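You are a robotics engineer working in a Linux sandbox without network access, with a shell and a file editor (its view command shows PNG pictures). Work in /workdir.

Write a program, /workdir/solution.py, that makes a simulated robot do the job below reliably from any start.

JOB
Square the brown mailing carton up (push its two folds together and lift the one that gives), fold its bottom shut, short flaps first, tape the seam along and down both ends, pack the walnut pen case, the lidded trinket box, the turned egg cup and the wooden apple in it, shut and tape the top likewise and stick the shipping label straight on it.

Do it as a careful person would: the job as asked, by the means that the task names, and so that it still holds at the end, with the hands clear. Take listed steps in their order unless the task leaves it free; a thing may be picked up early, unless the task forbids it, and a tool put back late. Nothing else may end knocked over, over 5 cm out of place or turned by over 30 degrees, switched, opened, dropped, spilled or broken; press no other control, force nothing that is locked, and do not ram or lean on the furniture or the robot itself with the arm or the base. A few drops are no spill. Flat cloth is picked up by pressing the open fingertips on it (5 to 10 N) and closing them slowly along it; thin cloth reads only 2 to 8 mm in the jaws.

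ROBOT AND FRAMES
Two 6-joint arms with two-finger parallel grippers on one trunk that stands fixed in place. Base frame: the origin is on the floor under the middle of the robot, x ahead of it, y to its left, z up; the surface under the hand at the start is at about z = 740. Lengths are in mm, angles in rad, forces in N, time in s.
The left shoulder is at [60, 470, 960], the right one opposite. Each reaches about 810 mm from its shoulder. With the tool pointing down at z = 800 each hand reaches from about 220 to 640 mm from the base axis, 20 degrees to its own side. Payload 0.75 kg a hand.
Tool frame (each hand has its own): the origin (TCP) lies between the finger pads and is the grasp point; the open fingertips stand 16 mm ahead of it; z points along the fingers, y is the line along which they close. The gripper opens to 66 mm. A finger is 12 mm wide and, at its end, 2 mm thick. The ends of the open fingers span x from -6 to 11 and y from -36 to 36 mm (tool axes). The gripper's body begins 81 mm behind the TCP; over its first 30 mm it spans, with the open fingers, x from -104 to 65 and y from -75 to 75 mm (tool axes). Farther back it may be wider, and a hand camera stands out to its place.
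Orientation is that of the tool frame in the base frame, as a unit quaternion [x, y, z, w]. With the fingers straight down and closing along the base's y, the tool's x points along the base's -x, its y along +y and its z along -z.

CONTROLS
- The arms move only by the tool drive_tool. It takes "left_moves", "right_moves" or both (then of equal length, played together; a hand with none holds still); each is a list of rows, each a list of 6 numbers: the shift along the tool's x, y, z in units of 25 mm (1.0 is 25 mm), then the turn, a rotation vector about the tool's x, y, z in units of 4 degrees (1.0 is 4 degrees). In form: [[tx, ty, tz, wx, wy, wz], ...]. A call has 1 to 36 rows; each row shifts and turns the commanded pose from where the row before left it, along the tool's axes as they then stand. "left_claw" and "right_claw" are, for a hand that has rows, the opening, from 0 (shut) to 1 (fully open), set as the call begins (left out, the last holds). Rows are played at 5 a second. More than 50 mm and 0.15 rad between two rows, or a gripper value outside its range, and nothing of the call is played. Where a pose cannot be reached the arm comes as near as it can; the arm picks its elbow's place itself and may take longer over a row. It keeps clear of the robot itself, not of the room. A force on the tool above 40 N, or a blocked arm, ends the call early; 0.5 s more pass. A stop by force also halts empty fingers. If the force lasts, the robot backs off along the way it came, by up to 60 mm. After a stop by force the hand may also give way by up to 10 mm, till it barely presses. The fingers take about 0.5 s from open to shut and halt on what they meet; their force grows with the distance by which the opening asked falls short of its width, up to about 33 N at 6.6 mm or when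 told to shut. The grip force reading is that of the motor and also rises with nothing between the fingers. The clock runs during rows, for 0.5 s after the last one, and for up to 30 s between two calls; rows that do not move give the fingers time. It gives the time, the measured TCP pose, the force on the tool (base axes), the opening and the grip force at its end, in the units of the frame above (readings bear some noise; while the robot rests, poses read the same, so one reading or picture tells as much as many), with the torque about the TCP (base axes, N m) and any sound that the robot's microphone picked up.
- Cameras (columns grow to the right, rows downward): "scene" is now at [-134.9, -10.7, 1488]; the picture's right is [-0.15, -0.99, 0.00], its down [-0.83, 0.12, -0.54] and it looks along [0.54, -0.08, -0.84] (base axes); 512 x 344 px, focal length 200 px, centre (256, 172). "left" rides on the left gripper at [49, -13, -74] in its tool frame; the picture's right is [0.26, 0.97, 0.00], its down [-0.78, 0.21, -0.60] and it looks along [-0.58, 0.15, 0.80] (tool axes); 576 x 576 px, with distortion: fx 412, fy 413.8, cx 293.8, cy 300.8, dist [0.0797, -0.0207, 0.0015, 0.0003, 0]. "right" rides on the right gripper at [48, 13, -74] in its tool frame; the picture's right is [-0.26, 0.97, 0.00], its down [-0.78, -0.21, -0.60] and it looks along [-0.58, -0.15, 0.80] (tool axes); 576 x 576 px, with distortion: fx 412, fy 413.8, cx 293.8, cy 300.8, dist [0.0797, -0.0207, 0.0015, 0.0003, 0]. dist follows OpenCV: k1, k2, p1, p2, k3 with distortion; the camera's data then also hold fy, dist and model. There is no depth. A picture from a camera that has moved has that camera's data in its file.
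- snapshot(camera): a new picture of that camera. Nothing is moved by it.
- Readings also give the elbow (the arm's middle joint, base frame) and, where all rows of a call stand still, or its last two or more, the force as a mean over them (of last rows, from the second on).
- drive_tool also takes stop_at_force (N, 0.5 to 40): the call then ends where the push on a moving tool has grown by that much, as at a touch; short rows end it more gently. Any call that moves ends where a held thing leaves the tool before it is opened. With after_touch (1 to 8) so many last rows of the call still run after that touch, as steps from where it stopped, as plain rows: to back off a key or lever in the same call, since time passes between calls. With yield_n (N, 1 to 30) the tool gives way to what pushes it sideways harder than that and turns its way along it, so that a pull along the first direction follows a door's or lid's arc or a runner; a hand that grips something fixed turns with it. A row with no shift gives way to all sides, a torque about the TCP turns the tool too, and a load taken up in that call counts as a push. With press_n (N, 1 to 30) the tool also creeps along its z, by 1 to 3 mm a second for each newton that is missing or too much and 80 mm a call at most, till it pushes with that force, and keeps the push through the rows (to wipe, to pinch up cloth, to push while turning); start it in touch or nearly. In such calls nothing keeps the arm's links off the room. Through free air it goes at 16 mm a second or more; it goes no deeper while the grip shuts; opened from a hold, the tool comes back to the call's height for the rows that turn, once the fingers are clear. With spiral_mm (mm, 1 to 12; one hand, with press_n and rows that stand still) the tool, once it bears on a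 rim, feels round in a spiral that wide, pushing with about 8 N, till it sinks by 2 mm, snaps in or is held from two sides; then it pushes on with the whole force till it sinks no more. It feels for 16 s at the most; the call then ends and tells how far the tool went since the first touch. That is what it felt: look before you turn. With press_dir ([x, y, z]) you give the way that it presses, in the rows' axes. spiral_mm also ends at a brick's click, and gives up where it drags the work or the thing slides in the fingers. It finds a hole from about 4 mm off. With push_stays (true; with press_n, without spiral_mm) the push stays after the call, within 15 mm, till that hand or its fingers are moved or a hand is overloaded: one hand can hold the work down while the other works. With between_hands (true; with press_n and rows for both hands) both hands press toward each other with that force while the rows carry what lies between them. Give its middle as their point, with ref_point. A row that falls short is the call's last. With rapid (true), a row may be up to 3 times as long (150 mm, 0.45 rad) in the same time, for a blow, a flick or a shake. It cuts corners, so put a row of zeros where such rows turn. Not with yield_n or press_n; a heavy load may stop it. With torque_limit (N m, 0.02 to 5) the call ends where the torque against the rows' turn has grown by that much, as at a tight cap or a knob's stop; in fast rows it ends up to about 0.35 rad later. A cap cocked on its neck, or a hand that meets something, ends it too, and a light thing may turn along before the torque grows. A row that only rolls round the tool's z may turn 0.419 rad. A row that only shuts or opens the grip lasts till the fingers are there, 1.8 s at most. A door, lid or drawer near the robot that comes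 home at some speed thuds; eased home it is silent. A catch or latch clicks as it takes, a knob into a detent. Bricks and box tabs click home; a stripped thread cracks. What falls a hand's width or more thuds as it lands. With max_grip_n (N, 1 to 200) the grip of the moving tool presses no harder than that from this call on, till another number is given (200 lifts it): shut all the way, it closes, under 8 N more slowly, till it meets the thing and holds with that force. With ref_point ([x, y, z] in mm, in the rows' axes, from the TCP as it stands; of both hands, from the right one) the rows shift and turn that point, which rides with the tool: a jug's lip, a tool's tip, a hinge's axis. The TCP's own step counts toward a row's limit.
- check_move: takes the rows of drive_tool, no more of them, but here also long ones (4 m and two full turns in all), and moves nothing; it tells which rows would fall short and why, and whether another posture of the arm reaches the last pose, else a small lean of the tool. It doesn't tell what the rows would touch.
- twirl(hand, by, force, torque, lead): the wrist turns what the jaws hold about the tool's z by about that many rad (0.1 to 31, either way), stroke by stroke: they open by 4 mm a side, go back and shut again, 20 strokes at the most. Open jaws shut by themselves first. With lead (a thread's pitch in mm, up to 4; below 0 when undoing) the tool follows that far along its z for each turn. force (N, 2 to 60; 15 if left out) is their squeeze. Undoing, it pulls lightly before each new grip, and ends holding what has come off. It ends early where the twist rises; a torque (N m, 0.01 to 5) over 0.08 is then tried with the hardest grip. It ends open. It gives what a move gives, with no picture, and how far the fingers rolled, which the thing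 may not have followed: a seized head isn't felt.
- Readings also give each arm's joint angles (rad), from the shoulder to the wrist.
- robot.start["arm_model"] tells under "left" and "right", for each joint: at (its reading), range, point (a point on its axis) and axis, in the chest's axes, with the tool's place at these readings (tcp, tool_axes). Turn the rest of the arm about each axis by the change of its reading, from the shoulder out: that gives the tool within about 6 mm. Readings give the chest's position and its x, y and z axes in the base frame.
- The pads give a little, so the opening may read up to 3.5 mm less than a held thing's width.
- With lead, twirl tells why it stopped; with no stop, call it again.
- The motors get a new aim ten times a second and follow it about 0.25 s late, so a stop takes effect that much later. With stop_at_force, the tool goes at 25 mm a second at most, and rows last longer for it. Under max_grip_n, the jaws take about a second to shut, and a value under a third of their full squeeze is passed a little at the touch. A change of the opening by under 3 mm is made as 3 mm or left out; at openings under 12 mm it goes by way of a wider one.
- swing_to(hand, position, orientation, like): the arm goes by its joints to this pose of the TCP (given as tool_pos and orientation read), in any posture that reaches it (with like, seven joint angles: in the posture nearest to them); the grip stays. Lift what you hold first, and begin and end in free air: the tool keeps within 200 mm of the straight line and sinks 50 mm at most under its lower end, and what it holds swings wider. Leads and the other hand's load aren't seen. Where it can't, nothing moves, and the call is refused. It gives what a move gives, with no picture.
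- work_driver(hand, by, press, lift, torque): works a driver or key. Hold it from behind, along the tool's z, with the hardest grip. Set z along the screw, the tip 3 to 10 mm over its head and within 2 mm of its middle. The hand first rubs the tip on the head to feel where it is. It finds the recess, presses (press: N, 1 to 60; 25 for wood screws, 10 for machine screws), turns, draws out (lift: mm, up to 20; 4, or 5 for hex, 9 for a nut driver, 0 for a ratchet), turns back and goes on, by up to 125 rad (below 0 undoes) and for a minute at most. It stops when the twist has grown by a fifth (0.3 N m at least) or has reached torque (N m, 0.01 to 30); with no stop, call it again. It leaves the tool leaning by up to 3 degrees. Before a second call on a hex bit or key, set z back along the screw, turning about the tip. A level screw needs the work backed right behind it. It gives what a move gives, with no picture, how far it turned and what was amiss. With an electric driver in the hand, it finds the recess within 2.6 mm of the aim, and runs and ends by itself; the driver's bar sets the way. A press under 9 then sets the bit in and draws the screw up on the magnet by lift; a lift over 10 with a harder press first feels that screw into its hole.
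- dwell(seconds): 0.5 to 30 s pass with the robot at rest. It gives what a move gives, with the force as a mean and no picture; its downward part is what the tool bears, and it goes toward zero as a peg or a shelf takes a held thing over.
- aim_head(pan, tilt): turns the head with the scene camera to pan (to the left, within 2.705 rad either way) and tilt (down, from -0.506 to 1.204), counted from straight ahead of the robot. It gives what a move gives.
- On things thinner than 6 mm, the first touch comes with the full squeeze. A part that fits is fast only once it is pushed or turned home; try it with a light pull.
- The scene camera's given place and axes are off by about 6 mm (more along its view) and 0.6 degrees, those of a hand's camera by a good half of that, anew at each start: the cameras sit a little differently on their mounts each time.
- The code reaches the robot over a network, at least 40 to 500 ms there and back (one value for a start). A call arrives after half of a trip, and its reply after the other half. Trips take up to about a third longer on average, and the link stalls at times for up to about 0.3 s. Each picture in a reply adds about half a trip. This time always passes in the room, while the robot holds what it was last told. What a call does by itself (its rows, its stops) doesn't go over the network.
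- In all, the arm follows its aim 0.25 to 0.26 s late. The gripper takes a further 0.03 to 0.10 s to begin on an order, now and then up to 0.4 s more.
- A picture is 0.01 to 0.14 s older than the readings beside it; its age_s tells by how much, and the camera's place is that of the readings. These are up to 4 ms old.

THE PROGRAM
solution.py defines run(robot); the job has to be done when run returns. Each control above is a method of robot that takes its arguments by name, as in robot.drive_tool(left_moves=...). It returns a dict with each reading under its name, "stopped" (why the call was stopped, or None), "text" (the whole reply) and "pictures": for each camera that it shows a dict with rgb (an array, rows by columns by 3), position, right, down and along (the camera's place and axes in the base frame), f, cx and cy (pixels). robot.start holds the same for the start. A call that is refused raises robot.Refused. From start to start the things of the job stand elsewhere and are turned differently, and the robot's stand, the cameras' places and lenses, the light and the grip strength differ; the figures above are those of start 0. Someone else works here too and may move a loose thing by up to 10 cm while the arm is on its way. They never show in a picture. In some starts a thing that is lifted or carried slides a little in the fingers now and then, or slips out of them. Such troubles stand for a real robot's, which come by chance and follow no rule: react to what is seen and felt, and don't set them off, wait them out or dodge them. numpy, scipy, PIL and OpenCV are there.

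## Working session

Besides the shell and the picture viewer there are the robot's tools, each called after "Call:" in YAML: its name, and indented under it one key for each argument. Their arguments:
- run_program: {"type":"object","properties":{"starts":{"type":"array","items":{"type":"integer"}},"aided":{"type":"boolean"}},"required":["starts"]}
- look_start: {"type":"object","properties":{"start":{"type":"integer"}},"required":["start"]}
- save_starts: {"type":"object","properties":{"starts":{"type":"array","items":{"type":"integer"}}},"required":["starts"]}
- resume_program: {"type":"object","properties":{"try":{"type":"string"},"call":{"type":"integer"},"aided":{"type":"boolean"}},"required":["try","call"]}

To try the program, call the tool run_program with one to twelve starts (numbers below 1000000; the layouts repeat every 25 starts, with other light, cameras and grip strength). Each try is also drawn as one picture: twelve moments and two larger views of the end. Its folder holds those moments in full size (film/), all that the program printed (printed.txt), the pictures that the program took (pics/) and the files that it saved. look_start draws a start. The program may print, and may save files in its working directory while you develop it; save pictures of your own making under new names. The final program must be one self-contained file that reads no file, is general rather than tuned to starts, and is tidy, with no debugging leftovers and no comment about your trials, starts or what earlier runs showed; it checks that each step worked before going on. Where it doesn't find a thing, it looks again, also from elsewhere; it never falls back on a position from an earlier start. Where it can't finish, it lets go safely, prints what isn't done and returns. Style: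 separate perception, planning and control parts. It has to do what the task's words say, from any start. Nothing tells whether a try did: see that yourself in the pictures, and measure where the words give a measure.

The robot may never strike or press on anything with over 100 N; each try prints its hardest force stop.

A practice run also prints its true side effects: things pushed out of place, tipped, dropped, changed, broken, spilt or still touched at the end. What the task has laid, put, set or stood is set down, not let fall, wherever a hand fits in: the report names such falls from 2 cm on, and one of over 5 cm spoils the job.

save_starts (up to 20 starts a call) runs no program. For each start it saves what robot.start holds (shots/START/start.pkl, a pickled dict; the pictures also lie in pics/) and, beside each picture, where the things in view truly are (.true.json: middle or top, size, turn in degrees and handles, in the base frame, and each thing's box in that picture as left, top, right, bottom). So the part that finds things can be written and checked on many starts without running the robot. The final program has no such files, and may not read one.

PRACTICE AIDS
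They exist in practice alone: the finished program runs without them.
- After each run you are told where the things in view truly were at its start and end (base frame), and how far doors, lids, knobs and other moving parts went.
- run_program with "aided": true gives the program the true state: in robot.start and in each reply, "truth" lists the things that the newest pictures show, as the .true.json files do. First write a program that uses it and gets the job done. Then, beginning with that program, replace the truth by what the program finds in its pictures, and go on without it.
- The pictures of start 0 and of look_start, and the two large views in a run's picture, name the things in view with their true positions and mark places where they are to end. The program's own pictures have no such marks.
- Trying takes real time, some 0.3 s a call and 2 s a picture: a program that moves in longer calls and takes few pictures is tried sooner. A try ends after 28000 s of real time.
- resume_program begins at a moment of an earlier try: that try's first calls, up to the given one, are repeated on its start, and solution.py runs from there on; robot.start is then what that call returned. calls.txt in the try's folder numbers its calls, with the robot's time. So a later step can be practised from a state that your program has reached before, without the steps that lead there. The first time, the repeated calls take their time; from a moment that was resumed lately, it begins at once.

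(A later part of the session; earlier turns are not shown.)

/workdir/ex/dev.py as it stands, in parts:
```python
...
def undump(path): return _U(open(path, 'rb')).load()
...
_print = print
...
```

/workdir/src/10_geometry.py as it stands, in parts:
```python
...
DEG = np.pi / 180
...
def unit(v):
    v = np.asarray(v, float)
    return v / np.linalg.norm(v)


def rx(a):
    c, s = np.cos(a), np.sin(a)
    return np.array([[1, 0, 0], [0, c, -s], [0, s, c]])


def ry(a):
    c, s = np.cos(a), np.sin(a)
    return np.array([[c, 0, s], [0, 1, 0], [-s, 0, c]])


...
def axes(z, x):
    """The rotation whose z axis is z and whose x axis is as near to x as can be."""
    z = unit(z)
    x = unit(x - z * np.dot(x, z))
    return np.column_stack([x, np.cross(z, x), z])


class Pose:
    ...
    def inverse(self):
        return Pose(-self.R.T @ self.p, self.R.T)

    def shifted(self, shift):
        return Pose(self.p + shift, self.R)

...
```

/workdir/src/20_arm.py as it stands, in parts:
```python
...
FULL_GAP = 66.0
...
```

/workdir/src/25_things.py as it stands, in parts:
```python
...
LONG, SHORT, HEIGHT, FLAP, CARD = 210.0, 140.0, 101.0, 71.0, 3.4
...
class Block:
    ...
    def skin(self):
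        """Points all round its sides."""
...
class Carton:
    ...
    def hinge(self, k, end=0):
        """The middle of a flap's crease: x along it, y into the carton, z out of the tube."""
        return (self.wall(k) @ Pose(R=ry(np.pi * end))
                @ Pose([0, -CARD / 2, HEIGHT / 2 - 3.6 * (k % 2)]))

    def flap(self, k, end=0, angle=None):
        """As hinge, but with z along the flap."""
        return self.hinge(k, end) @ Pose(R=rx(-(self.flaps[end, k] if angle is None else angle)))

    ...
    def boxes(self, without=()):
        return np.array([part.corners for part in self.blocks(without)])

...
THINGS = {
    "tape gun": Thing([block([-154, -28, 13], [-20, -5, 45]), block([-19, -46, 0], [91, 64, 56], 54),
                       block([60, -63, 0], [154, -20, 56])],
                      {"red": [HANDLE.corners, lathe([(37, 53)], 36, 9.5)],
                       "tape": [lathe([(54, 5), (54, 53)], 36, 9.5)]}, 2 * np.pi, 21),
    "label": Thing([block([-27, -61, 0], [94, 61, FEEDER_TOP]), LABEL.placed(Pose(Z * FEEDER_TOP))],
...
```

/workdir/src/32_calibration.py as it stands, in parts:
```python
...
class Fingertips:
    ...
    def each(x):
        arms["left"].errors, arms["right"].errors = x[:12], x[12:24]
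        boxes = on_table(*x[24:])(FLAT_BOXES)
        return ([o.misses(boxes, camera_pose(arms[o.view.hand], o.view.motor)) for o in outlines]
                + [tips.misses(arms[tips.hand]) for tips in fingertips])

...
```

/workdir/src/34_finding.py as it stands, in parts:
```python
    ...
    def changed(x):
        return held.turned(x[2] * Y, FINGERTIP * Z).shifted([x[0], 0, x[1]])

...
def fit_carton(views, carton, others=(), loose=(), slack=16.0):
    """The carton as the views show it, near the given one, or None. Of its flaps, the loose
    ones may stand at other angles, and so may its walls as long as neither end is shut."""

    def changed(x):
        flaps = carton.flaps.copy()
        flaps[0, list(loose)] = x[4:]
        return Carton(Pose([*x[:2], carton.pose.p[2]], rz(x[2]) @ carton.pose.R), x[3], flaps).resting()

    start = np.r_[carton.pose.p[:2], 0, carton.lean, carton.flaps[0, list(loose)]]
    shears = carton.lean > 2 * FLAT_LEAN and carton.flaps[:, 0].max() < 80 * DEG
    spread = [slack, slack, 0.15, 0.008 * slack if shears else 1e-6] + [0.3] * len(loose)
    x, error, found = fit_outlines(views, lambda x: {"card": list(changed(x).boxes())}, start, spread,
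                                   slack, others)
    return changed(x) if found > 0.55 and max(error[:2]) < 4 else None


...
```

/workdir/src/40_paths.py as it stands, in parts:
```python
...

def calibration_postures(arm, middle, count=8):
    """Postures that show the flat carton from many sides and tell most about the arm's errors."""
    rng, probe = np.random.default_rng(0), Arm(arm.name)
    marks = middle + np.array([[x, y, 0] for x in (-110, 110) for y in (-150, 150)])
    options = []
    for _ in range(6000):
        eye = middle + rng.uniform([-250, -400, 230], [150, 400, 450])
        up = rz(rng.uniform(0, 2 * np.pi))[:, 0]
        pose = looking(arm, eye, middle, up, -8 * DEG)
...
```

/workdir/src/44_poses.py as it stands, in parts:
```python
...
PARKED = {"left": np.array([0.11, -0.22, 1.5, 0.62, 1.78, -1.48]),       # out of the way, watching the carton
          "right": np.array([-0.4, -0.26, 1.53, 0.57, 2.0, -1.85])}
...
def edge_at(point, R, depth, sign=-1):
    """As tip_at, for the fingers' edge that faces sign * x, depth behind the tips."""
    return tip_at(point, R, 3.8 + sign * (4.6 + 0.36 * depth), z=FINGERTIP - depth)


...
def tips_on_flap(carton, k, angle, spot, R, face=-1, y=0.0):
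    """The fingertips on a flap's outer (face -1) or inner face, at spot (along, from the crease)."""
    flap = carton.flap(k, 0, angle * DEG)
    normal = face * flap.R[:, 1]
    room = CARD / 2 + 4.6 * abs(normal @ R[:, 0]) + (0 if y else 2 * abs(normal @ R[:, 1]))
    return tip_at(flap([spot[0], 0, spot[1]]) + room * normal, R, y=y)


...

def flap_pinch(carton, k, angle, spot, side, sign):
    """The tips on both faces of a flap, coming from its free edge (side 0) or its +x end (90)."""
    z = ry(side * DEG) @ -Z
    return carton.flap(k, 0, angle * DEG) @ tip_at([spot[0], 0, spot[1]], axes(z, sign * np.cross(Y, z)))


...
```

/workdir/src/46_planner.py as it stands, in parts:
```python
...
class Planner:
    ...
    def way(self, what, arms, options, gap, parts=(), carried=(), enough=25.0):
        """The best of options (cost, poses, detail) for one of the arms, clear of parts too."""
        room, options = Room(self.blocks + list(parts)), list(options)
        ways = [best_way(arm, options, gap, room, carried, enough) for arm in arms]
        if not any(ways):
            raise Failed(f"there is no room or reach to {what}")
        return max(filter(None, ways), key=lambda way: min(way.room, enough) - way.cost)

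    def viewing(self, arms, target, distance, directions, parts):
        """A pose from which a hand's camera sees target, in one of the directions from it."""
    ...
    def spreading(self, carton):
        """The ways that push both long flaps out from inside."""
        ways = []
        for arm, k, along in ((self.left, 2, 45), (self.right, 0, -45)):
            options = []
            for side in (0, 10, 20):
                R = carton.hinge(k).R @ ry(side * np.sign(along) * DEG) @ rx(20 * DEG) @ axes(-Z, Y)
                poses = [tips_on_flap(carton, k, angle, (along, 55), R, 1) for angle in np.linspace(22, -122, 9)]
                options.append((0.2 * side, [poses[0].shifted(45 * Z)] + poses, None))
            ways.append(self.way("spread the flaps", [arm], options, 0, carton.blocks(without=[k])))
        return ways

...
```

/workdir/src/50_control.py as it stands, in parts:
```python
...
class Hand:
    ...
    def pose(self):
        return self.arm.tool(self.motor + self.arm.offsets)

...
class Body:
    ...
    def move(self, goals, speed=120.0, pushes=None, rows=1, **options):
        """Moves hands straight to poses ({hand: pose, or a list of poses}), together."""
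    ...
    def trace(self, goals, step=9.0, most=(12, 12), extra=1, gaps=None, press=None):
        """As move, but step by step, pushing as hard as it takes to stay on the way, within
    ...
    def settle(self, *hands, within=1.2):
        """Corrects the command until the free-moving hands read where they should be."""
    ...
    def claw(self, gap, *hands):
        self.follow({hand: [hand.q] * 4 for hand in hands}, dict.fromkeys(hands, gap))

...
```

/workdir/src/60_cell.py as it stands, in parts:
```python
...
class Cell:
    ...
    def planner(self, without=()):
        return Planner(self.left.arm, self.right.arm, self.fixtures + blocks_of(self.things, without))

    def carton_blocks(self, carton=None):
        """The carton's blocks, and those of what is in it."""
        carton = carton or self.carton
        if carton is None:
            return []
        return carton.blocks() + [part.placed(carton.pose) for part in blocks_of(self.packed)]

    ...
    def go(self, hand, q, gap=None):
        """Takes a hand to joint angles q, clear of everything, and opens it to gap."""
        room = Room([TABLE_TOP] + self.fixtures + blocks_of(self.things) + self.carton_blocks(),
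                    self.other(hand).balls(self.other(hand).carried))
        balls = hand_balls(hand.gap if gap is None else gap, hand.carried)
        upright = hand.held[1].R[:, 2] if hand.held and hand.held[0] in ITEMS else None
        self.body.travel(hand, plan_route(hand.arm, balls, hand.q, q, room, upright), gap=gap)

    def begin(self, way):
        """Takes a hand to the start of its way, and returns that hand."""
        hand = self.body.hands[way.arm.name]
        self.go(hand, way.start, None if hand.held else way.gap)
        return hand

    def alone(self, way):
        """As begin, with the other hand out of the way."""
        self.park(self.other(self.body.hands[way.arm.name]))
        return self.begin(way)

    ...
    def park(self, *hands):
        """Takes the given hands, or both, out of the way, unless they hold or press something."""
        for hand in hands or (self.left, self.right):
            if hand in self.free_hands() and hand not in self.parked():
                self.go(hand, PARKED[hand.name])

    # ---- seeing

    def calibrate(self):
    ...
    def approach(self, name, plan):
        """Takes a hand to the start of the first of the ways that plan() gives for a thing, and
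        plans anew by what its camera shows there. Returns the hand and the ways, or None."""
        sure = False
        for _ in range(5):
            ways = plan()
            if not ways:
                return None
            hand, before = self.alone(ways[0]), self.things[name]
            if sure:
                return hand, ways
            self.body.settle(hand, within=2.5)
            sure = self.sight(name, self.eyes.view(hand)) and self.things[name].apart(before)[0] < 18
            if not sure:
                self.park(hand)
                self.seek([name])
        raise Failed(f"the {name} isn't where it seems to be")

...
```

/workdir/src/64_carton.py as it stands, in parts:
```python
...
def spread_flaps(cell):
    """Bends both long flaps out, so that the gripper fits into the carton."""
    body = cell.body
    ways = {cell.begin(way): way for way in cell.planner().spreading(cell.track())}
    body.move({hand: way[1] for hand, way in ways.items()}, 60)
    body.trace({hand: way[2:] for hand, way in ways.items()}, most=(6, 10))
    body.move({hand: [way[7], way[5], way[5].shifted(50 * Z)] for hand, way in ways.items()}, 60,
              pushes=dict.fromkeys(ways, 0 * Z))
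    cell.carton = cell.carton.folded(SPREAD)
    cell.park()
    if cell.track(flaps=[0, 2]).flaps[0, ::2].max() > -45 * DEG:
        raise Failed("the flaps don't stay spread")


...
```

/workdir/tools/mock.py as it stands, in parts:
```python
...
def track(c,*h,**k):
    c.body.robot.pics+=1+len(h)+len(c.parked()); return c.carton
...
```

```bash
cd /workdir; cat src/66_taping.py src/70_job.py; cat ex/dev.py; cat tools/go.sh tools/lg.sh
```

```text
# ======================================================================================
# The job: tape and label
# ======================================================================================


def run_tape(cell):
    """With the gun in the right hand and the left on the flaps: tapes up the far wall, along the
    seam and down the near wall, and cuts the tape there."""
    body, left, right = cell.body, cell.left, cell.right
    cell.begin(cell.planner().taping(cell.carton))
    body.settle(right, within=2.5)
    carton = cell.track()
    cell.has_slid(right, 3)
    grip = right.held[1].inverse()
    if np.linalg.norm(grip(FINGERTIP * Z) - GUN_GRIP(FINGERTIP * Z)) > 10 or grip.apart(GUN_GRIP)[1] > 32 * DEG:
        raise Failed("the tape gun has slid in the fingers")
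    way = cell.planner().taping(carton, grip)
    ahead, across = -carton.pose.R[:, 0], carton.pose.R[:, 1]
    out, top, rise = END + ROLLER_RADIUS, LID + ROLLER_RADIUS, way.detail
    right.point = right.held[1](ROLLER)

    def roller():
        return carton.pose.inverse()(right.pose(right.point))

    def tool(*stage):
        return roller_pose(carton, *stage) @ grip

    def roll(stages, press=None):
        for stage in stages:
            right.lean_in(12, 12, press)
            body.move({right: tool(*stage)}, 60, rows=2)

    body.sounds = ""
    for force in (4.5, 6, 7.5):
        roll([(out + 10, -6, 125), (out + 6, -6, 138), (out + 4, -6, 138)])
        roll([(out, z, 138) for z in (-6, -6, 4, 14, 25)], force * ahead)
        if "rip" in body.sounds:
            break
        body.move({right: tool(out + 12, 25, 138)}, 40, rows=3, pushes={right: 0 * Z})
    else:
        raise Failed("the tape doesn't catch")
    roll([(out, 38, 128), (out, 48, 120)], 3.5 * ahead)
    sideways = right.push @ across * across
    for k in range(10):
        body.move({right: tool(114, 56 + 2 * k, 115)}, 40, rows=2,
                  pushes={right: (3.5 + 0.4 * k) * ahead + sideways + 2 * Z})
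        if roller()[0] < 98:
            break
    else:
        raise Failed("the roller doesn't get over the edge")
    body.move({right: tool(roller()[0], top, 105)}, rows=2, pushes={right: sideways - 4 * Z})
    roll([(85, top, 95), (85, top, 90)], -8 * Z)
    body.press({right: sideways - 8 * Z}, 2)

    body.move({left: left.aim.shifted(30 * Z)}, 40, pushes={left: 0 * Z})
    aside = cell.planner().holding_aside(carton)
    cell.begin(aside)
    body.move({left: aside[1]}, 40)
    body.press({left: -18 * Z}, 4)

    roll([(85, top, 70)] + [(x, top, 50) for x in (85, 65, 35, 0, -35, -65, -90)] + [(-100, top, 40)], -5 * Z)
    right.push[2] = 0
    roll([(-112, 59, rise + 12), (-out - 1, 53, rise + 5)])
    for _ in range(5):
        if roller()[0] > 4 - out:
            roll([(-out - 3, 52, rise + 5)])
    roll([(-out - 1, 40, rise)])
    roll([(-out, z, rise) for z in (32, 20, 6, -4)], -3.5 * ahead)
    for angle in (38, 46, 55, 62, 68):
        if "snap" not in body.sounds:
            roll([(-out, -4, angle)], -3.5 * ahead)
    body.move({right: way[-1]}, 30, pushes={right: 0 * Z})
    right.point = np.zeros(3)
    body.move({right: way[-1].shifted(60 * Z)}, 50)
    body.press({left: 0 * Z}, 2)
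    body.move({left: left.aim.backed(90)})


def check_tape(cell):
    """Looks at the seam and at both ends."""
    cell.park()
    carton = cell.track()
    for end, hand in ((-1, cell.left), (1, cell.right)):
        outward, across = end * carton.pose.R[:, 0], carton.pose.R[:, 1]
        directions = [outward + up * Z + side * across for up in (1.0, 1.5) for side in (0, -0.4, 0.4)]
        cell.begin(cell.planner().viewing([hand.arm], carton.pose([end * (END - 15), 0, LID]), 280, directions,
                                          cell.carton_blocks()))
        view = cell.eyes.view(hand)
        cell.park(hand)
        for points in ([[end * x, 0, LID] for x in range(5, 100, 10)], [[end * END, 0, z] for z in range(24, 46, 4)]):
            share = taped_share(view, carton, points)
            if share is not None and share < 0.5:
                raise Failed("the tape isn't on all of the seam")


def stick_label(cell):
    """Takes the label off its feeder, lays it along the seam and presses it on."""
    body = cell.body
    cell.park()
    cell.track()
    cell.seek(["label"])
    hand, (take, lay, press) = cell.approach(
        "label", lambda: cell.planner(["label"]).labelling(cell.things["label"], cell.carton))
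    body.settle(hand)
    body.move({hand: take[1]}, 40)
    body.settle(hand)
    body.claw(0, hand)
    body.move({hand: take[2]}, 20)
    body.move({hand: take[3]}, 40)
    cell.go(hand, lay.start)
    body.settle(hand)
    body.move({hand: lay[1:-1]}, 20)
    body.settle(hand)

    presser, goal = cell.begin(press), lay.detail
    for x in (38, 10, -15, -40):
        spot = press[1].shifted(goal.R @ [x - 38, 0, 0])
        body.move({presser: spot.shifted(24 * Z)}, 60)
        body.move({presser: spot}, 30)
        body.press({presser: -5 * Z})
        if x == 38:
            body.claw(lay.gap, hand)
            body.move({hand: hand.aim.shifted(goal.R @ [-25, 0, 2])}, 15)
            body.move({hand: hand.aim.backed(70)})
            cell.park(hand)
        body.move({presser: spot.shifted(24 * Z)}, 30, pushes={presser: 0 * Z})
    body.move({presser: presser.aim.backed(80)})
    cell.park()


# ======================================================================================
# The job: its steps
# ======================================================================================


class Job:
    def __init__(self, robot):
        self.cell = Cell(robot)

    def steps(self):
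        cell = self.cell
        return [("look round", self.look_round),
                ("make room", self.make_room),
                ("square the carton up", lambda: square_up(cell)),
                ("stand it bottom up", lambda: stand_up(cell)),
                ("fold the bottom shut", lambda: fold_flaps(cell)),
                ("tape the bottom", self.tape),
                ("tip the carton over", lambda: tip_over(cell)),
                ("stand it upright", lambda: stand_up(cell)),
                ("spread the flaps", lambda: spread_flaps(cell)),
                *[(f"pack the {name}", lambda name=name: pack(cell, name)) for name in ITEMS],
                ("raise the flaps", lambda: raise_flaps(cell)),
                ("fold the top shut", lambda: fold_flaps(cell)),
                ("tape the top", lambda: self.tape(cell.gun_home)),
                ("stick the label on", lambda: stick_label(cell))]

    def look_round(self):
        cell = self.cell
        cell.calibrate()
        cell.seek(THINGS)
        cell.fixtures, cell.gun_home = [PLATFORM, backdrop(cell.things)], cell.things["tape gun"]

    def make_room(self):
        """Puts aside what stands in the way, and slides the carton to where both hands reach it."""
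        cell = self.cell
        for _ in range(4):
            cell.park()
            start = cell.track().place
            cell.seek(THINGS)
            place, ways, blocks, loose = plan_workplace(cell.left.arm, cell.right.arm, cell.fixtures, cell.things, start)
            loose += [name for name in ITEMS if name not in loose and intrudes(gun_room(cell), name, cell.things[name])]
            if place is start and not loose:
                return
            clear(cell, swept_room(ways, blocks), loose)
            if place is not start:
                slide(cell, place)
        raise Failed("the table doesn't come clear")

    def tape(self, home=None):
        cell = self.cell
        hold_shut(cell)
        pose = take_gun(cell)
        run_tape(cell)
        cell.park(cell.left)
        lay_gun(cell, home or pose)
        check_tape(cell)

    def recover(self):
        """Lets go of everything and takes the hands out of the way, as far as that can be done."""
        cell = self.cell
        for hand in (cell.right, cell.left):
            for act in (lambda: release(cell, hand), lambda: cell.park(hand)):
                for _ in range(2):
                    if self.attempt("let go", act):
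                        break

    def attempt(self, what, act):
        try:
            act()
            return True
        except (Failed, self.cell.body.robot.Refused) as trouble:
            print(f"Trouble with the step '{what}': {trouble}.")
            return False

    def do(self, what, step):
        """Tries a step up to four times. False if it can't be done."""
        for _ in range(4):
            if self.attempt(what, step):
                return True
            self.recover()
        return False


def run(robot):
    job = Job(robot)
    steps = job.steps()
    for index, (what, step) in enumerate(steps):
        if not job.do(what, step):
            print("Not done: " + ", ".join(what for what, _ in steps[index:]) + ".")
            return
    print("The carton is packed, taped and labelled.")


# ---------------------------------------------------------------- development harness
import pickle, os, sys, json, time, glob, traceback
np.set_printoptions(precision=1, suppress=True, linewidth=220)
DEV = dict(src=None, call=0, stop=None, last=None, quiet=False)
class _P(pickle.Pickler):
    def persistent_id(s, o):
        if isinstance(o, Tap): return 'TAP'
        return o.__name__ if isinstance(o, type) and globals().get(o.__name__) is o else None
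class _U(pickle.Unpickler):
    def persistent_load(s, n): return globals()[n]
def dump(o, path):
    with open(path, 'wb') as f: _P(f).dump(o)
def undump(path): return _U(open(path, 'rb')).load()
def rundir(k):
    a, _, b = str(k).partition('_'); return glob.glob('/workdir/runs/%03d_start%s' % (int(a), b or '*'))[0]
def chain(k):
    """[(folder, first own call, last call used)] from the oldest on"""
    out, upto = [], 10 ** 9
    while k is not None:
        d = rundir(k); m = json.load(open(d + '/parent.json')); out.insert(0, (d, m['call'], upto)); k, upto = m['src'], min(upto, m['call'])
    return out
def records(k):
    R = {}
    for d, a, b in chain(k):
        with open(d + '/rec.pkl', 'rb') as f:
            while True:
                try: r = pickle.load(f)
                except Exception: break
                if r[0] <= b: R[r[0]] = r[1:]
    return R
def packed(rep):
    rep = dict(rep)
    if rep.get('pictures'): rep['pictures'] = {k: dict(p, rgb=cv2.imencode('.png', np.asarray(p['rgb']), [cv2.IMWRITE_PNG_COMPRESSION, 1])[1]) for k, p in rep['pictures'].items()}
    return rep
def unpacked(rep):
    rep = dict(rep)
    if rep.get('pictures'): rep['pictures'] = {k: dict(p, rgb=cv2.imdecode(p['rgb'], 1)) for k, p in rep['pictures'].items()}
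    return rep
class Ended(BaseException): pass
LOGF = None
def log(*a):
    global LOGF
    if DEV['quiet']: return
    LOGF = LOGF or open('log.txt', 'w')
    print(TAP.n, *a, file=LOGF, flush=True)
class Tap:
    def __init__(s, robot, rec):
        s.r, s.rec, s.n, s.T, s.t, s.W = robot, rec, 0, {}, 0, Pose(); s.Refused = robot.Refused
        s.start = unpacked(rec[0][2]) if rec else robot.start; s.f = open('rec.pkl', 'wb'); s.note(s.start); s.warned = 0
        if not rec: pickle.dump((0, 'start', {}, packed(s.start)), s.f)
    def note(s, rep):
        s.t = rep.get('time', s.t)
        for t in rep.get('truth') or []: s.T[t['name'].replace('brown mailing carton', 'c').strip()] = dict(t, n=s.n)
    def __getattr__(s, k):
        if k.startswith('__'): raise AttributeError(k)
        def f(**a):
            if s.n < DEV['call']:
                s.n += 1; name, args, rep = s.rec[s.n]
                same = name == k and set(args) == set(a) and all(np.shape(a[x]) == np.shape(args[x]) and (isinstance(a[x], str) or np.allclose(a[x], args[x], atol=.02)) for x in a)
                if not same:
                    print('REPLAY DIVERGES at', s.n, name, k); raise Ended
                if isinstance(rep, str): raise s.Refused(rep)
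                rep = unpacked(rep)
            else:
                if DEV['stop'] and s.n >= DEV['stop']: raise Ended
                try: rep = getattr(s.r, k)(**a)
                except s.Refused as e:
                    s.n += DEV.get('refused_counts', 1); log('REFUSED', k, e); pickle.dump((s.n, k, a, str(e)), s.f); raise
                s.n += 1; pickle.dump((s.n, k, a, packed(rep)), s.f); s.f.flush()
            s.note(rep)
            if rep.get('stopped'): log('STOP', rep['stopped'])
            elif k != 'snapshot':
                for l in rep.get('text', '').split('\n'):
                    if l and 'joints allow' not in l and not l.startswith(('time', 'left_', 'right_', 'chest', 'head pan')): log('TEXT', l[:160])
            else: log('snap', a['camera'], angles())
            return rep
        return f
def angles():
    return ' '.join('%s=%.0f' % (''.join(w[0] for w in k.split()[1:]), t['now']) for k, t in sorted(TAP.T.items()) if 'now' in t and k[:2] == 'c ' and t['n'] == TAP.n)
def where():
    f, out = sys._getframe(2), []
    while f and len(out) < 2:
        if f.f_code.co_name not in ('follow', 'move', 'press', 'w', 'travel', 'go', 'alone', '<listcomp>', '<dictcomp>', '<genexpr>', '<lambda>'): out.append('%s:%d' % (f.f_code.co_name, f.f_lineno))
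        f = f.f_back
    return '<'.join(out)
def wrap_(cls, name, after):
    old = getattr(cls, name) if cls else globals()[name]
    def w(*a, **k):
        t = time.process_time()
        try: r = old(*a, **k)
        except Failed as e:
            after(e, time.process_time() - t, *a, **k); raise
        after(r, time.process_time() - t, *a, **k); return r
    setattr(cls, name, w) if cls else globals().__setitem__(name, w)
def _follow(r, t, b, paths, *a, **k):
    log('t%.0f' % TAP.t, where(), *['| %s %s lag %s F %s push %s gap %.1f' % (h.name[0], h.pose(h.point), h.lag, np.round(h.force).astype(int), h.push, h.gap) for h in paths])
TRUE = {'tape gun': 'red tape gun', 'label': 'shipping label', 'trinket box': 'lidded trinket box', 'apple': 'wooden apple', 'pen case': 'walnut pen case', 'egg cup': 'turned egg cup'}
def _sight(r, t, c, name, view, *a, **k):
    T = TAP.T.get(TRUE[name]); P = c.things.get(name); e = ''
    if T and P and r is True:
        Q = TAP.W @ Pose(T['centre'], rz((T['yaw'] + 90 * (name == 'label')) * DEG)); s = THINGS[name].symmetry
        e = 'err %s %.1f age %d' % ((P.p - Q.p)[:2], wrap(P.yaw - Q.yaw, s) / DEG if s else 0, TAP.n - T['n'])
    log('SIGHT', name, view.hand, r, P and P.p[:2], P and round(P.yaw / DEG), e, '%.1fs' % t)
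def carton_error(c):
    mine = np.array([b.pose.p for b in c.blocks()[::3]]); e = []
    for k in ('c', 'c right wall', 'c back wall', 'c left wall'):
        T = TAP.T.get(k)
        if T and T['n'] >= TAP.n - 3:
            d = mine - TAP.W(T['centre']); e.append(d[np.linalg.norm(d, axis=1).argmin()])
    T = TAP.T.get('c')
    return 'err %s spread %.1f yaw %.1f' % (np.mean(e, 0), np.abs(e - np.mean(e, 0)).max(), wrap(c.pose.yaw - TAP.W.yaw - T['yaw'] * DEG, np.pi) / DEG) if e and T else ''
def _track(r, t, c, *h, **k):
    if isinstance(r, Failed): return log('TRACK FAILED', where())
    log('TRACK', where(), r.pose.p, 'yaw %.1f lean %.1f' % (r.pose.yaw / DEG, r.lean / DEG), np.round(r.flaps[0] / DEG), carton_error(r), '%.1fs' % t)
def _cal(r, t, c):
    if isinstance(r, Failed): return
    T = TAP.T.get('c')
    if T: TAP.W = c.carton.place @ on_table(*T['centre'][:2], T['yaw'] * DEG).inverse()
    log('CAL', c.carton.place.p, c.carton.pose.yaw / DEG, 'W', TAP.W([400, -150, 740]) - [400, -150, 740], TAP.W.yaw / DEG, c.eyes.head_error.p, c.table.tolist(), '%.1fs' % t)
    for h in c.body.hands.values(): log('CAL', h.name, h.arm.errors[:6] / DEG, h.arm.errors[6:9])
wrap_(Body, 'follow', _follow); wrap_(Cell, 'sight', _sight); wrap_(Cell, 'track', _track); wrap_(Cell, 'calibrate', _cal)
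wrap_(None, 'calibrate', lambda r, t, *a: log('CALMISS', np.round(r[1], 1).tolist()))
wrap_(None, 'plan_workplace', lambda r, t, *a: log('WORKPLACE', r if isinstance(r, Failed) else (r[0].p, r[0].yaw / DEG, r[3]), '%.1fs' % t))
wrap_(Planner, 'way', lambda r, t, p, what, *a, **k: where().count('ways:') or not what or log('WAY', what, r if isinstance(r, Failed) else 'room %.0f cost %.0f %s' % (r.room, r.cost, r.arm.name)))
wrap_(Planner, 'moving', lambda r, t, *a, **k: log('MOVING', r and [(w.arm.name, round(w.room), w.detail.p[:2], round(np.arccos(-w[1].R[2, 2]) / DEG)) for w in r], '%.1fs' % t))
wrap_(None, 'fit_held', lambda r, t, v, l, tool, held, *a: log('HELD', r and (r.p - held.p, turn_vector(r.R @ held.R.T) / DEG), '%.1fs' % t))
_print = print
def print(*a, **k):
    _print(*a, **k)
    if 'file' not in k and 'TAP' in globals():
        log('PRINT', *a)
        if sys.exc_info()[0]: log('  at', ' > '.join('%s:%d' % (f.name, f.lineno) for f in traceback.extract_tb(sys.exc_info()[2]) if f.name != 'w'))
def run(robot):
    global TAP, JOB
    rec = records(DEV['src']) if DEV['src'] else None
    json.dump(dict(src=DEV['src'], call=DEV['call']), open('parent.json', 'w'))
    TAP = Tap(robot, rec); first = 0
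    cks = sorted((int(f.split('_')[-1][:-4]), f) for d, a, b in (chain(DEV['src']) if rec else []) for f in glob.glob(d + '/ck_*.pkl') if a <= int(f.split('_')[-1][:-4]) <= min(b, DEV.get('frm', DEV['call'])))
    if cks:
        TAP.n = cks[-1][0]; what, JOB, TAP.T, TAP.W, TAP.t = undump(cks[-1][1]); first = [w for w, _ in JOB.steps()].index(what)
        new = Job(TAP)
        for get in (lambda j: j, lambda j: j.cell, lambda j: j.cell.body, lambda j: j.cell.left, lambda j: j.cell.right, lambda j: j.cell.eyes):
            for k, v in vars(get(new)).items(): vars(get(JOB)).setdefault(k, v)
    else: JOB = Job(TAP)
    steps = JOB.steps()
    try:
        for i in range(first, len(steps)):
            what, step = steps[i]
            if TAP.n >= DEV['call']: dump((what, JOB, TAP.T, TAP.W, TAP.t), 'ck_%02d_%04d.pkl' % (i, TAP.n))
            log('STEP', i, what, 't%.0f' % TAP.t)
            if not JOB.do(what, step):
                print('Not done from', what, 'call', TAP.n); return
            if what == DEV['last']: break
    except Ended: pass
    print('ended at call', TAP.n)
_recover = Job.recover
def recover(job, *a):
    if DEV.get('once'): print('failed at call', TAP.n); raise Ended
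    return _recover(job, *a)
Job.recover = recover
#!/bin/sh
# tools/go.sh "python for DEV" : builds solution.py with the harness
cd /workdir; cat src/*.py ex/dev.py > solution.py; echo "DEV.update($1)" >> solution.py; [ -n "$2" ] && cat $2 >> solution.py; python3 -m py_compile solution.py
#!/bin/sh
# lg.sh run_start from to [all]: log lines between two calls
awk -v a=$2 -v b=$3 '$1>=a && $1<=b' /workdir/runs/$(echo $1 | sed 's/_/_start/')*/log.txt | { if [ -z "$4" ]; then grep -v '^[0-9]* t[0-9]' | grep -v '^[0-9]* snap \(left\|right\)' | grep -v 'SIGHT .* None True'; else grep -- "$4"; fi; } | sed 's/array//g; s/  */ /g' | cut -c1-${W:-200}
```

```bash
cd /workdir; cat tools/ed.py; cat tools/rp.py; cat tools/mockall.sh; sed -n 1,200p tools/mock.py
```

```text
def sub(f,a,b,n=1):
    import glob
    f=glob.glob('/workdir/src/%s*'%f)[0] if f[0].isdigit() else f
    s=open(f).read(); assert s.count(a)>=1,('missing',f,a); assert n==0 or s.count(a)==n,(f,a,s.count(a)); open(f,'w').write(s.replace(a,b))
"""offline replay: exec this, then replay(run, call[, frm]) -> JOB, VIEWS{n: view}, STATE{n: (things, carton)}. old=True uses the run's own code"""
import glob,os,sys,copy
os.makedirs('/workdir/tmp/rp',exist_ok=True); os.chdir('/workdir/tmp/rp'); sys.path.append('/workdir/tools'); from mont import mont
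SRC=os.environ.get('OLD')
exec(compile(open(glob.glob('/workdir/runs/%03d_*/solution.py'%int(SRC.split('_')[0]))[0]).read().split('\nDEV.update')[0] if SRC else ''.join(open(f).read() for f in sorted(glob.glob('/workdir/src/*.py'))+['/workdir/ex/dev.py']),'/workdir/solution.py','exec'))
VIEWS,STATE={},{}
def _v(r,t,e,*a): VIEWS[TAP.n]=r; STATE[TAP.n]=(dict(JOB.cell.things),copy.deepcopy(JOB.cell.carton),dict(TAP.T)) if 'JOB' in globals() else None
wrap_(Eyes,'view',_v)
class Dead:
    class Refused(Exception): pass
    def __getattr__(s,k): raise Ended
def replay(src,call,frm=None):
    DEV.update(src=src,call=call,frm=call if frm is None else frm); run(Dead())
def draw(view,solids=(),col=(0,255,0),im=None,hidden=True,crop=None,z=None):
    z=z or (1 if view.hand else 3)
    if im is None:
        im=(255*(view.rgb[...,::-1]/255.)**.7).astype(np.uint8).copy()
        if hidden: im[view.hidden>0,2]=np.minimum(im[view.hidden>0,2].astype(int)+40,255)
        im=cv2.resize(im,None,fx=z,fy=z,interpolation=cv2.INTER_CUBIC)
    for s in solids:
        if np.min((s-view.pose.p)@view.pose.R[:,2])>20: cv2.polylines(im,[cv2.convexHull((((view.project(thickened(s))+.5)*z-.5)*8).astype(np.int32))],True,col,1,cv2.LINE_AA,3)
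    return im
def around(im,view,p,r,z=None):
    z=z or (1 if view.hand else 3); u,v=(view.project(p)*z).astype(int); im=cv2.copyMakeBorder(im,r,r,r,r,0); return im[v:v+2*r,u:u+2*r]
def out(ims,cols=3,scale=1): mont(ims,'/workdir/tmp/m.png',cols,scale)
#!/bin/sh
cd /workdir; export OMP_NUM_THREADS=1 OPENBLAS_NUM_THREADS=1; tools/build.sh
python3 tools/mock.py $(seq 0 2 24) > tmp/mock_a.txt 2>&1 & python3 tools/mock.py $(seq 1 2 23) > tmp/mock_b.txt 2>&1; wait
cat tmp/mock_a.txt tmp/mock_b.txt | grep -v 'as is 0 \[\]' | tr '\n' '~' | sed 's/~LAYOUT/\nL/g; s/~ */; /g; s/workplace//g; s/trinket box/tri/g; s/egg cup/egg/g; s/pen case/pen/g' | cut -c1-${1:-260}
"""kinematic stand-in with perfect perception: mock.py [-v] layouts..  checks planning, rows and unplanned collisions"""
import sys,pickle,glob,time,traceback,os
exec(compile(''.join(open(f).read() for f in sorted(glob.glob('/workdir/src/*.py'))),'/workdir/solution.py','exec'))
np.set_printoptions(precision=1, suppress=True, linewidth=220)
V='-v' in sys.argv; L=pickle.load(open('/workdir/tmp/lay2.pkl','rb')); LAST=os.environ.get('LAST'); JIT=int(os.environ.get('JIT',0))
class Mock:
    class Refused(Exception): pass
    def __init__(s,lay):
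        s.q=dict(lay['q']); s.gap={h:66. for h in HANDS}; s.A={h:Arm(h) for h in HANDS}; s.t=s.n=s.pics=0; s.start=s.rep(); s.cpu=time.process_time(); s.most=0
    def rep(s):
        r=dict(stopped=None,text='',time=s.t,heard='rip')
        for h in HANDS:
            P=s.A[h].tool(s.q[h]); r[h+'_tool_pos']=P.p; r[h+'_orientation']=Rotation.from_matrix(P.R).as_quat(); r[h+'_joint angles']=np.insert(s.q[h],2,0); r[h+'_finger_gap']=s.gap[h]; r[h+'_force']=[0,0,0]
        return r
    def drive_tool(s,**a):
        n=set(); s.n+=1
        for h in HANDS:
            if h+'_moves' not in a: continue
            assert 1<=len(a[h+'_moves'])<=36; n.add(len(a[h+'_moves'])); hand=s.cell.body.hands[h]; s.q[h]=hand.goal.copy()
            if hand.point.any() and abs(hand.push[2]-2)<1e-6: s.q[h]+=hand.arm.torques(hand.q,hand.push*[1,1,0],hand.aim(hand.point))/JOINT_STIFFNESS
            if h+'_claw' in a:
                s.gap[h]=a[h+'_claw']*66
                if s.gap[h]==0:
                    f=sys._getframe(1); names=[]
                    while f: names.append(f.f_code.co_name); name=f.f_locals.get('name') if f.f_code.co_name=='grip_on' else locals().get('name'); f=f.f_back
                    if 'claw' in names: s.gap[h]=THINGS[name].width-1 if 'grip_on' in names else 0 if 'stick_label' in names else 3
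            for r in a[h+'_moves']: assert np.linalg.norm(r[:3])<=2 and np.linalg.norm(r[3:])*4*DEG<=.15
        assert len(n)==1; s.t+=.2*n.pop()+.5
        return s.rep()
    def swing_to(s,hand,position,orientation,like): s.q[hand]=np.delete(like,2); s.t+=3; s.n+=1; return s.rep()
    def aim_head(s,**k): return s.rep()
    def dwell(s,**k): return s.rep()
def where():
    f,out=sys._getframe(2),[]
    while f and len(out)<2:
        if f.f_code.co_name not in('follow','move','press','travel','go','alone','trace','<lambda>','<dictcomp>'): out.append('%s:%d'%(f.f_code.co_name,f.f_lineno))
        f=f.f_back
    return '<'.join(out)
_follow=Body.follow; SEEN=set()
def follow(b,paths,claws=None,*a,**k):
    cell=b.robot.cell; n=max(map(len,paths.values())); w=where()
    for i in range(0,n,2):
        B={h:arm_balls(h.arm,paths[h][min(i,len(paths[h])-1)] if h in paths else h.q,hand_balls((claws or {}).get(h,h.gap) or h.gap,h.carried)) for h in b.hands.values()}
        hits=[('arms',ball_gap(*B.values())+4)]
        for h in paths:
            hits+=[(h.name+' '+nm,Room(THINGS[nm].blocks_at(p)).clearance(B[h])+3) for nm,p in cell.things.items() if not(nm=='label' and 'stick' in w)]+[(h.name+' fixture',Room(cell.fixtures).clearance(B[h])+3),(h.name+' limit',100*(h.arm.spare(paths[h][min(i,len(paths[h])-1)])+.01))]
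        for nm,c in hits:
            if c<0 and (nm,w) not in SEEN: SEEN.add((nm,w)); print('   HIT',nm,round(c),w)
    return _follow(b,paths,claws,*a,**k)
Body.follow=follow
def calibrate_(c):
    body=c.body; lay=body.robot.lay; flat=lay['F']
    body.follow({hand: joint_path(hand.arm, [hand.q, PARKED[name]]) for name, hand in body.hands.items()})
    if JIT:
        for h in body.hands.values(): h.arm.errors=np.clip(RNG.normal(size=12),-1.8,1.8)*ERROR_SPREAD
    c.carton,c.table=lying_carton(flat,FLAT_LEAN),lay['table']
def sight(c,name,view,anywhere=False):
    c.things.setdefault(name,c.body.robot.lay['T'][name]); return True
def track(c,*h,**k):
    c.body.robot.pics+=1+len(h)+len(c.parked()); return c.carton
Cell.calibrate,Cell.sight,Cell.track=calibrate_,sight,track
def view(e,h=None): e.body.robot.pics+=1
Cell.has_slid=lambda *a:False; Eyes.view=view; taped_share=lambda *a:1
if os.path.exists('/workdir/tools/mock_more.py'): exec(open('/workdir/tools/mock_more.py').read())
_mv=Planner.moving
def mv(p,*a,**k):
    t=time.process_time(); r=_mv(p,*a,**k)
    if V: print('   moving',r and [(w.arm.name, round(w.room), w.detail.p[:2].round().tolist(), round(np.arccos(-w[1].R[2, 2]) / DEG)) for w in r], '%.1fs' % (time.process_time()-t))
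    return r
Planner.moving=mv
_pw=plan_workplace
def plan_workplace(*a):
    t=time.process_time(); r=_pw(*a); print('   workplace',r[0].p[:2],'' if r[0] is not a[-1] else 'as is',round((r[0].yaw-a[-1].yaw)/DEG),r[3],'%.0fs'%(time.process_time()-t)); return r
for s in [int(a) for a in sys.argv[1:] if a[0]!='-'] or range(25):
    RNG=np.random.default_rng(s+100*JIT); lay=dict(L[s]); J=lambda v:on_table(*(np.array(v)+(JIT>0)*RNG.normal(size=3)*[2,2,.01]))
    lay['F']=J(lay['flat']); lay['T']={n:J(v) for n,v in lay['things'].items()}; m=Mock(lay); m.lay=lay; job=Job(m); m.cell=job.cell; SEEN.clear(); t0=time.process_time(); print('LAYOUT',s,flush=True)
    for what,step in job.steps():
        t=time.process_time()
        try: step()
        except Failed as e:
            print('  FAILED',what,':',e,'@',' > '.join('%s:%d'%(f.name,f.lineno) for f in traceback.extract_tb(sys.exc_info()[2])[1:]),flush=True); TILES.append(picture(job.cell)); cv2.putText(TILES[-1],'%d %s'%(s,what),(2,14),0,.5,(0,0,0),1); break
        if V: print('  ',what,'calls',m.n,'t%.0f cpu %.0f'%(m.t,time.process_time()-t),flush=True)
        if what==LAST: break
    else: print('  OK calls',m.n,'pics',m.pics,'t %.0f cpu %.0f'%(m.t,time.process_time()-t0),flush=True)
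if TILES:
    sys.path.append('/workdir/tools'); from mont import mont; mont(TILES[:12],'/workdir/tmp/m.png',3,1)
```

```bash
cd /workdir
python3 - <<'E'
import sys; sys.path.append('tools'); from ed import sub
sub('44','''def flap_pinch(''','''def flap_spread(carton, k, angle, along, most):
    """The shut fingers that push a flap out: their edge on its free edge, later their tips on its face."""
    R = carton.hinge(k).R @ rx(np.clip(20 - 0.45 * angle, 20, most) * DEG) @ axes(-Z, Y)
    if angle < -20 - most:
        return tips_on_flap(carton, k, angle, (along, 50), R, 1)
    return edge_at(carton.flap(k, 0, angle * DEG)([along, CARD / 2, FLAP]), R, 21)


def flap_pinch(''')
sub('46','''            for side in (0, 10, 20):
                R = carton.hinge(k).R @ ry(side * np.sign(along) * DEG) @ rx(20 * DEG) @ axes(-Z, Y)
                poses = [tips_on_flap(carton, k, angle, (along, 55), R, 1) for angle in np.linspace(22, -122, 9)]
                options.append((0.2 * side, [poses[0].shifted(45 * Z)] + poses, None))
''','''            for most in (42, 35, 28):
                poses = [flap_spread(carton, k, angle, along, most)
                         for angle in np.linspace(carton.flaps[0, k] / DEG + 14, -122, 10)]
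                options.append((42 - most, [poses[0].shifted(45 * Z)] + poses, None))
''')
sub('64','''    ways = {cell.begin(way): way for way in cell.planner().spreading(cell.track())}
    body.move({hand: way[1] for hand, way in ways.items()}, 60)
    body.trace({hand: way[2:] for hand, way in ways.items()}, most=(6, 10))
    body.move({hand: [way[7], way[5], way[5].shifted(50 * Z)] for hand, way in ways.items()}, 60,
              pushes=dict.fromkeys(ways, 0 * Z))
''','''    cell.park()
    ways = {cell.begin(way): way for way in cell.planner().spreading(cell.track(flaps=[0, 2]))}
    body.move({hand: way[1] for hand, way in ways.items()}, 60)
    body.settle(*ways)
    body.trace({hand: way[2:] for hand, way in ways.items()}, most=(6, 10))
    body.move({hand: [way[8], way[6], way[5], way[5].shifted(50 * Z)] for hand, way in ways.items()}, 60,
              pushes=dict.fromkeys(ways, 0 * Z))
''')
sub('34','''    x, error, found = fit_outlines(views, lambda x: {"card": list(changed(x).boxes())}, start, spread,
                                   slack, others)
    return changed(x)''','''
    def fit(start):
        return fit_outlines(views, lambda x: {"card": list(changed(x).boxes())}, start, spread, slack, others)

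    best = fit(start)
    for k in range(4, len(start)):
        if best[2] < 0.85:
            best = max([best] + [fit(best[0] + np.eye(len(start))[k] * by * DEG) for by in (-44, -22, 22, 44)],
                       key=lambda each: each[2])
    x, error, found = best
    return changed(x)''')
sub('60','''                self.go(hand, PARKED[hand.name])
''','''                self.go(hand, PARKED[hand.name])
                if hand.gap < 45:
                    self.body.claw(FULL_GAP, hand)
''')
sub('60','''        plans anew by what its camera shows there. Returns the hand and the ways, or None."""
        sure = False
        for _ in range(5):
            ways = plan()
            if not ways:
                return None
            hand, before = self.alone(ways[0]), self.things[name]
            if sure:
                return hand, ways
''','''        plans anew by what its camera shows there, or on the way. Returns the hand and the ways, or None."""
        sure = False
        for _ in range(5):
            ways = plan()
            if not ways:
                return None
            first, before = ways[0], self.things[name]
            if not (sure or faces(first, before(THINGS[name].skin.mean(axis=0)))):
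                first = self.planner().viewing([first.arm], before.p, 270, [Z + k * unit(first.arm.shoulder - before.p)
                                               for k in (0.5, 1, 2, 4)], self.carton_blocks())
            hand = self.alone(first)
            if sure:
                return hand, ways
''')
sub('40','''def calibration_postures(''','''def faces(way, point):
    """Whether the hand's camera has point in view at the start of a way."""
    x, y, z = (way[0] @ way.arm.mount).inverse()(point)
    return max(abs(x), abs(y)) < 0.55 * z


def calibration_postures(''')
E
cat > tmp/t.py <<'E'
exec(open('/workdir/tools/rp.py').read())
views,carton,others,things=undump('/workdir/tmp/fl.pkl')
_fo=fit_outlines
def fit_outlines(*a):
    r=_fo(*a); _print(a[2][4:]/DEG,'->',r[0][:2],r[0][2:]/DEG,round(r[2],2)); return r
t=time.process_time()
c=fit_carton(views[:3],carton,others,[0,2]); _print(c and (c.pose.p,c.flaps[0]/DEG),time.process_time()-t)
E
python3 tmp/t.py
```

```text
[-67.  -62.5] -> [331.2 -87.3] [  0.   90.  -69.1 -24.3] 0.72
[-113.1  -24.3] -> [331.1 -87.3] [   0.1   90.  -110.1  -24.2] 0.64
[-91.1 -24.3] -> [331.1 -87.2] [ -0.   90.  -86.5 -24.1] 0.73
[-47.1 -24.3] -> [331.4 -87.3] [  0.   90.  -34.5 -24. ] 0.76
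[-25.1 -24.3] -> [331.4 -87.6] [  0.   90.  -24.2 -23.4] 0.82
[-24.2 -67.4] -> [331.6 -87.7] [ -0.1  90.  -24.3 -53.2] 0.71
[-24.2 -45.4] -> [331.4 -87.6] [  0.   90.  -24.3 -23.8] 0.83
[-24.2  -1.4] -> [331.5 -87.6] [  0.   90.  -24.2 -23.5] 0.83
[-24.2  20.6] -> [331.4 -87.6] [ -0.1  90.  -24.3  20.5] 0.73
(array([331.4, -87.6, 792.2]), array([-24.3,   0. , -23.8,   0. ])) 1.246399229
```

```bash
cd /workdir; python3 tools/mock.py -v 4 2>&1 | tail -42; tools/go.sh "once=True,src='59_4',call=415"
```

```text
LAYOUT 4
   look round calls 1 t5 cpu 0
   workplace [ 405. -150.] as is 0 ['trinket box', 'apple', 'egg cup'] 2s
   moving [('right', 13, [514.0, 12.0], 20), ('right', 24, [580.0, -440.0], 20)] 0.1s
   moving [('right', 13, [514.0, 12.0], 20), ('right', 24, [580.0, -440.0], 20)] 0.1s
   moving [('right', 15, [360.0, 170.0], 40), ('right', 13, [300.0, -500.0], 40)] 0.1s
   moving [('right', 15, [360.0, 170.0], 40), ('right', 13, [300.0, -500.0], 40)] 0.1s
   moving [('right', 16, [420.0, 12.0], 10), ('right', 22, [480.0, -620.0], 10)] 0.0s
   moving [('right', 16, [420.0, 12.0], 10), ('right', 22, [480.0, -620.0], 10)] 0.0s
   workplace [ 405. -150.] as is 0 [] 0s
   make room calls 35 t77 cpu 4
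   square the carton up calls 62 t134 cpu 0
   stand it bottom up calls 72 t157 cpu 0
   fold the bottom shut calls 153 t265 cpu 1
   tape the bottom calls 232 t425 cpu 1
   tip the carton over calls 249 t473 cpu 1
   stand it upright calls 259 t496 cpu 0
   spread the flaps calls 285 t540 cpu 0
   moving None 0.0s
   moving None 0.0s
   moving None 0.0s
   HIT right pen case 0 rake:2094<pack:2232
   moving None 0.0s
   moving None 0.0s
   moving None 0.0s
   moving [('right', 51, [577.0, -258.0], 0), ('right', 3, [359.0, -81.0], 0)] 0.1s
   moving [('right', 51, [577.0, -258.0], 0), ('right', 3, [359.0, -81.0], 0)] 0.1s
   pack the pen case calls 325 t628 cpu 2
   moving [('right', 15, [580.0, -440.0], 20), ('right', 12, [398.0, -46.0], 20)] 0.1s
   moving [('right', 15, [580.0, -440.0], 20), ('right', 12, [398.0, -46.0], 20)] 0.1s
   pack the trinket box calls 337 t656 cpu 0
   moving [('right', 32, [480.0, -620.0], 8), ('right', 13, [383.0, -108.0], 8)] 0.1s
   moving [('right', 32, [480.0, -620.0], 8), ('right', 13, [383.0, -108.0], 8)] 0.1s
   pack the egg cup calls 349 t688 cpu 0
   moving [('right', 17, [300.0, -500.0], 14), ('right', 7, [337.0, -56.0], 14)] 0.2s
   moving [('right', 17, [300.0, -500.0], 14), ('right', 7, [337.0, -56.0], 14)] 0.2s
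   pack the apple calls 361 t716 cpu 0
   raise the flaps calls 390 t770 cpu 0
   fold the top shut calls 476 t881 cpu 1
   tape the top calls 559 t1050 cpu 1
   stick the label on calls 593 t1120 cpu 0
  OK calls 593 pics 121 t 1120 cpu 11
```

Call:
resume_program:
  try: "059_start4"
  call: 415
  aided: true

```text
start 4: the program ran to its end; ended at 761 s after 3 calls; force stops 0; side effects: none; picture: runs/060_start4/film.png
truly, at the start (base frame, mm): brown mailing carton middle [405.0, -150.0, 742.0], turned -90.0 degrees; walnut pen case middle [667.0, -227.0, 753.0], turned -71.0 degrees; brown mailing carton inside top [360.0, -150.0, 813.0], turned -90.0 degrees; lidded trinket box middle [514.0, 12.0, 761.0], turned -66.0 degrees; turned egg cup middle [420.0, 12.0, 761.0], turned 89.0 degrees; wooden apple middle [360.0, 170.0, 760.0], turned -154.0 degrees; shipping label middle [598.0, 80.0, 815.0], turned -90.0 degrees; brown mailing carton front bottom flap middle [319.0, -150.0, 742.0], turned to 0.0 degrees (shut 90.0, open 0.0); brown mailing carton back bottom flap middle [319.0, -290.0, 751.0], turned to 0.0 degrees (shut 90.0, open 0.0); brown mailing carton back wall middle [405.0, -290.0, 751.0], turned to 178.0 degrees (shut 90.0, open 0.0); brown mailing carton left bottom flap middle [323.0, -115.0, 748.0], turned to 0.0 degrees (shut 90.0, open 0.0); brown mailing carton left wall middle [405.0, -115.0, 748.0], turned to 2.0 degrees (shut 90.0, open 0.0); brown mailing carton front top flap middle [491.0, -150.0, 742.0], turned to 0.0 degrees (shut 90.0, open 0.0); brown mailing carton back top flap middle [491.0, -290.0, 751.0], turned to 0.0 degrees (shut 90.0, open 0.0); brown mailing carton left top flap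 middle [487.0, -115.0, 748.0], turned to 0.0 degrees (shut 90.0, open 0.0); red tape gun middle [434.0, -526.0, 769.0], turned 10.0 degrees
truly, at the end (base frame, mm): brown mailing carton middle [398.0, -48.0, 783.0], turned -48.0 degrees; walnut pen case middle [667.0, -227.0, 753.0], turned -71.0 degrees; lidded trinket box middle [566.0, -443.0, 761.0], turned 174.0 degrees; turned egg cup middle [466.0, -625.0, 761.0], turned -46.0 degrees; wooden apple middle [292.0, -483.0, 760.0], turned -110.0 degrees; shipping label middle [598.0, 80.0, 815.0], turned -90.0 degrees; brown mailing carton left top flap middle [318.0, 23.0, 892.0], turned to 0.0 degrees (shut 90.0, open 0.0)
truly, parts that move: brown mailing carton front bottom flap turns from 90 (shut) to 0 (open) degrees: 0 at the start, 0 to 90.3 on the way, 56.3 at the end; brown mailing carton back bottom flap turns from 90 (shut) to 0 (open) degrees: 0 at the start, 0 to 90.3 on the way, 52.3 at the end; brown mailing carton back wall turns from 90 (shut) to 0 (open) degrees: 178 at the start, 90 to 178 on the way, 90.3 at the end; brown mailing carton left bottom flap turns from 90 (shut) to 0 (open) degrees: 0 at the start, 0 to 90 on the way, 87.4 at the end; brown mailing carton left wall turns from 90 (shut) to 0 (open) degrees: 2 at the start, 2 to 90 on the way, 89.7 at the end; brown mailing carton front top flap turns from 90 (shut) to 0 (open) degrees: 0 at the start, 0 to 1.8 on the way, 1.3 at the end; brown mailing carton back top flap turns from 90 (shut) to 0 (open) degrees: 0 at the start, 0 to 0 on the way, 0 at the end; brown mailing carton left top flap turns from 90 (shut) to 0 (open) degrees: 0 at the start, 0 to 0 on the way, 0 at the end
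Trouble with the step 'spread the flaps': the carton isn't as it should be.
failed at call 418
ended at call 418
```

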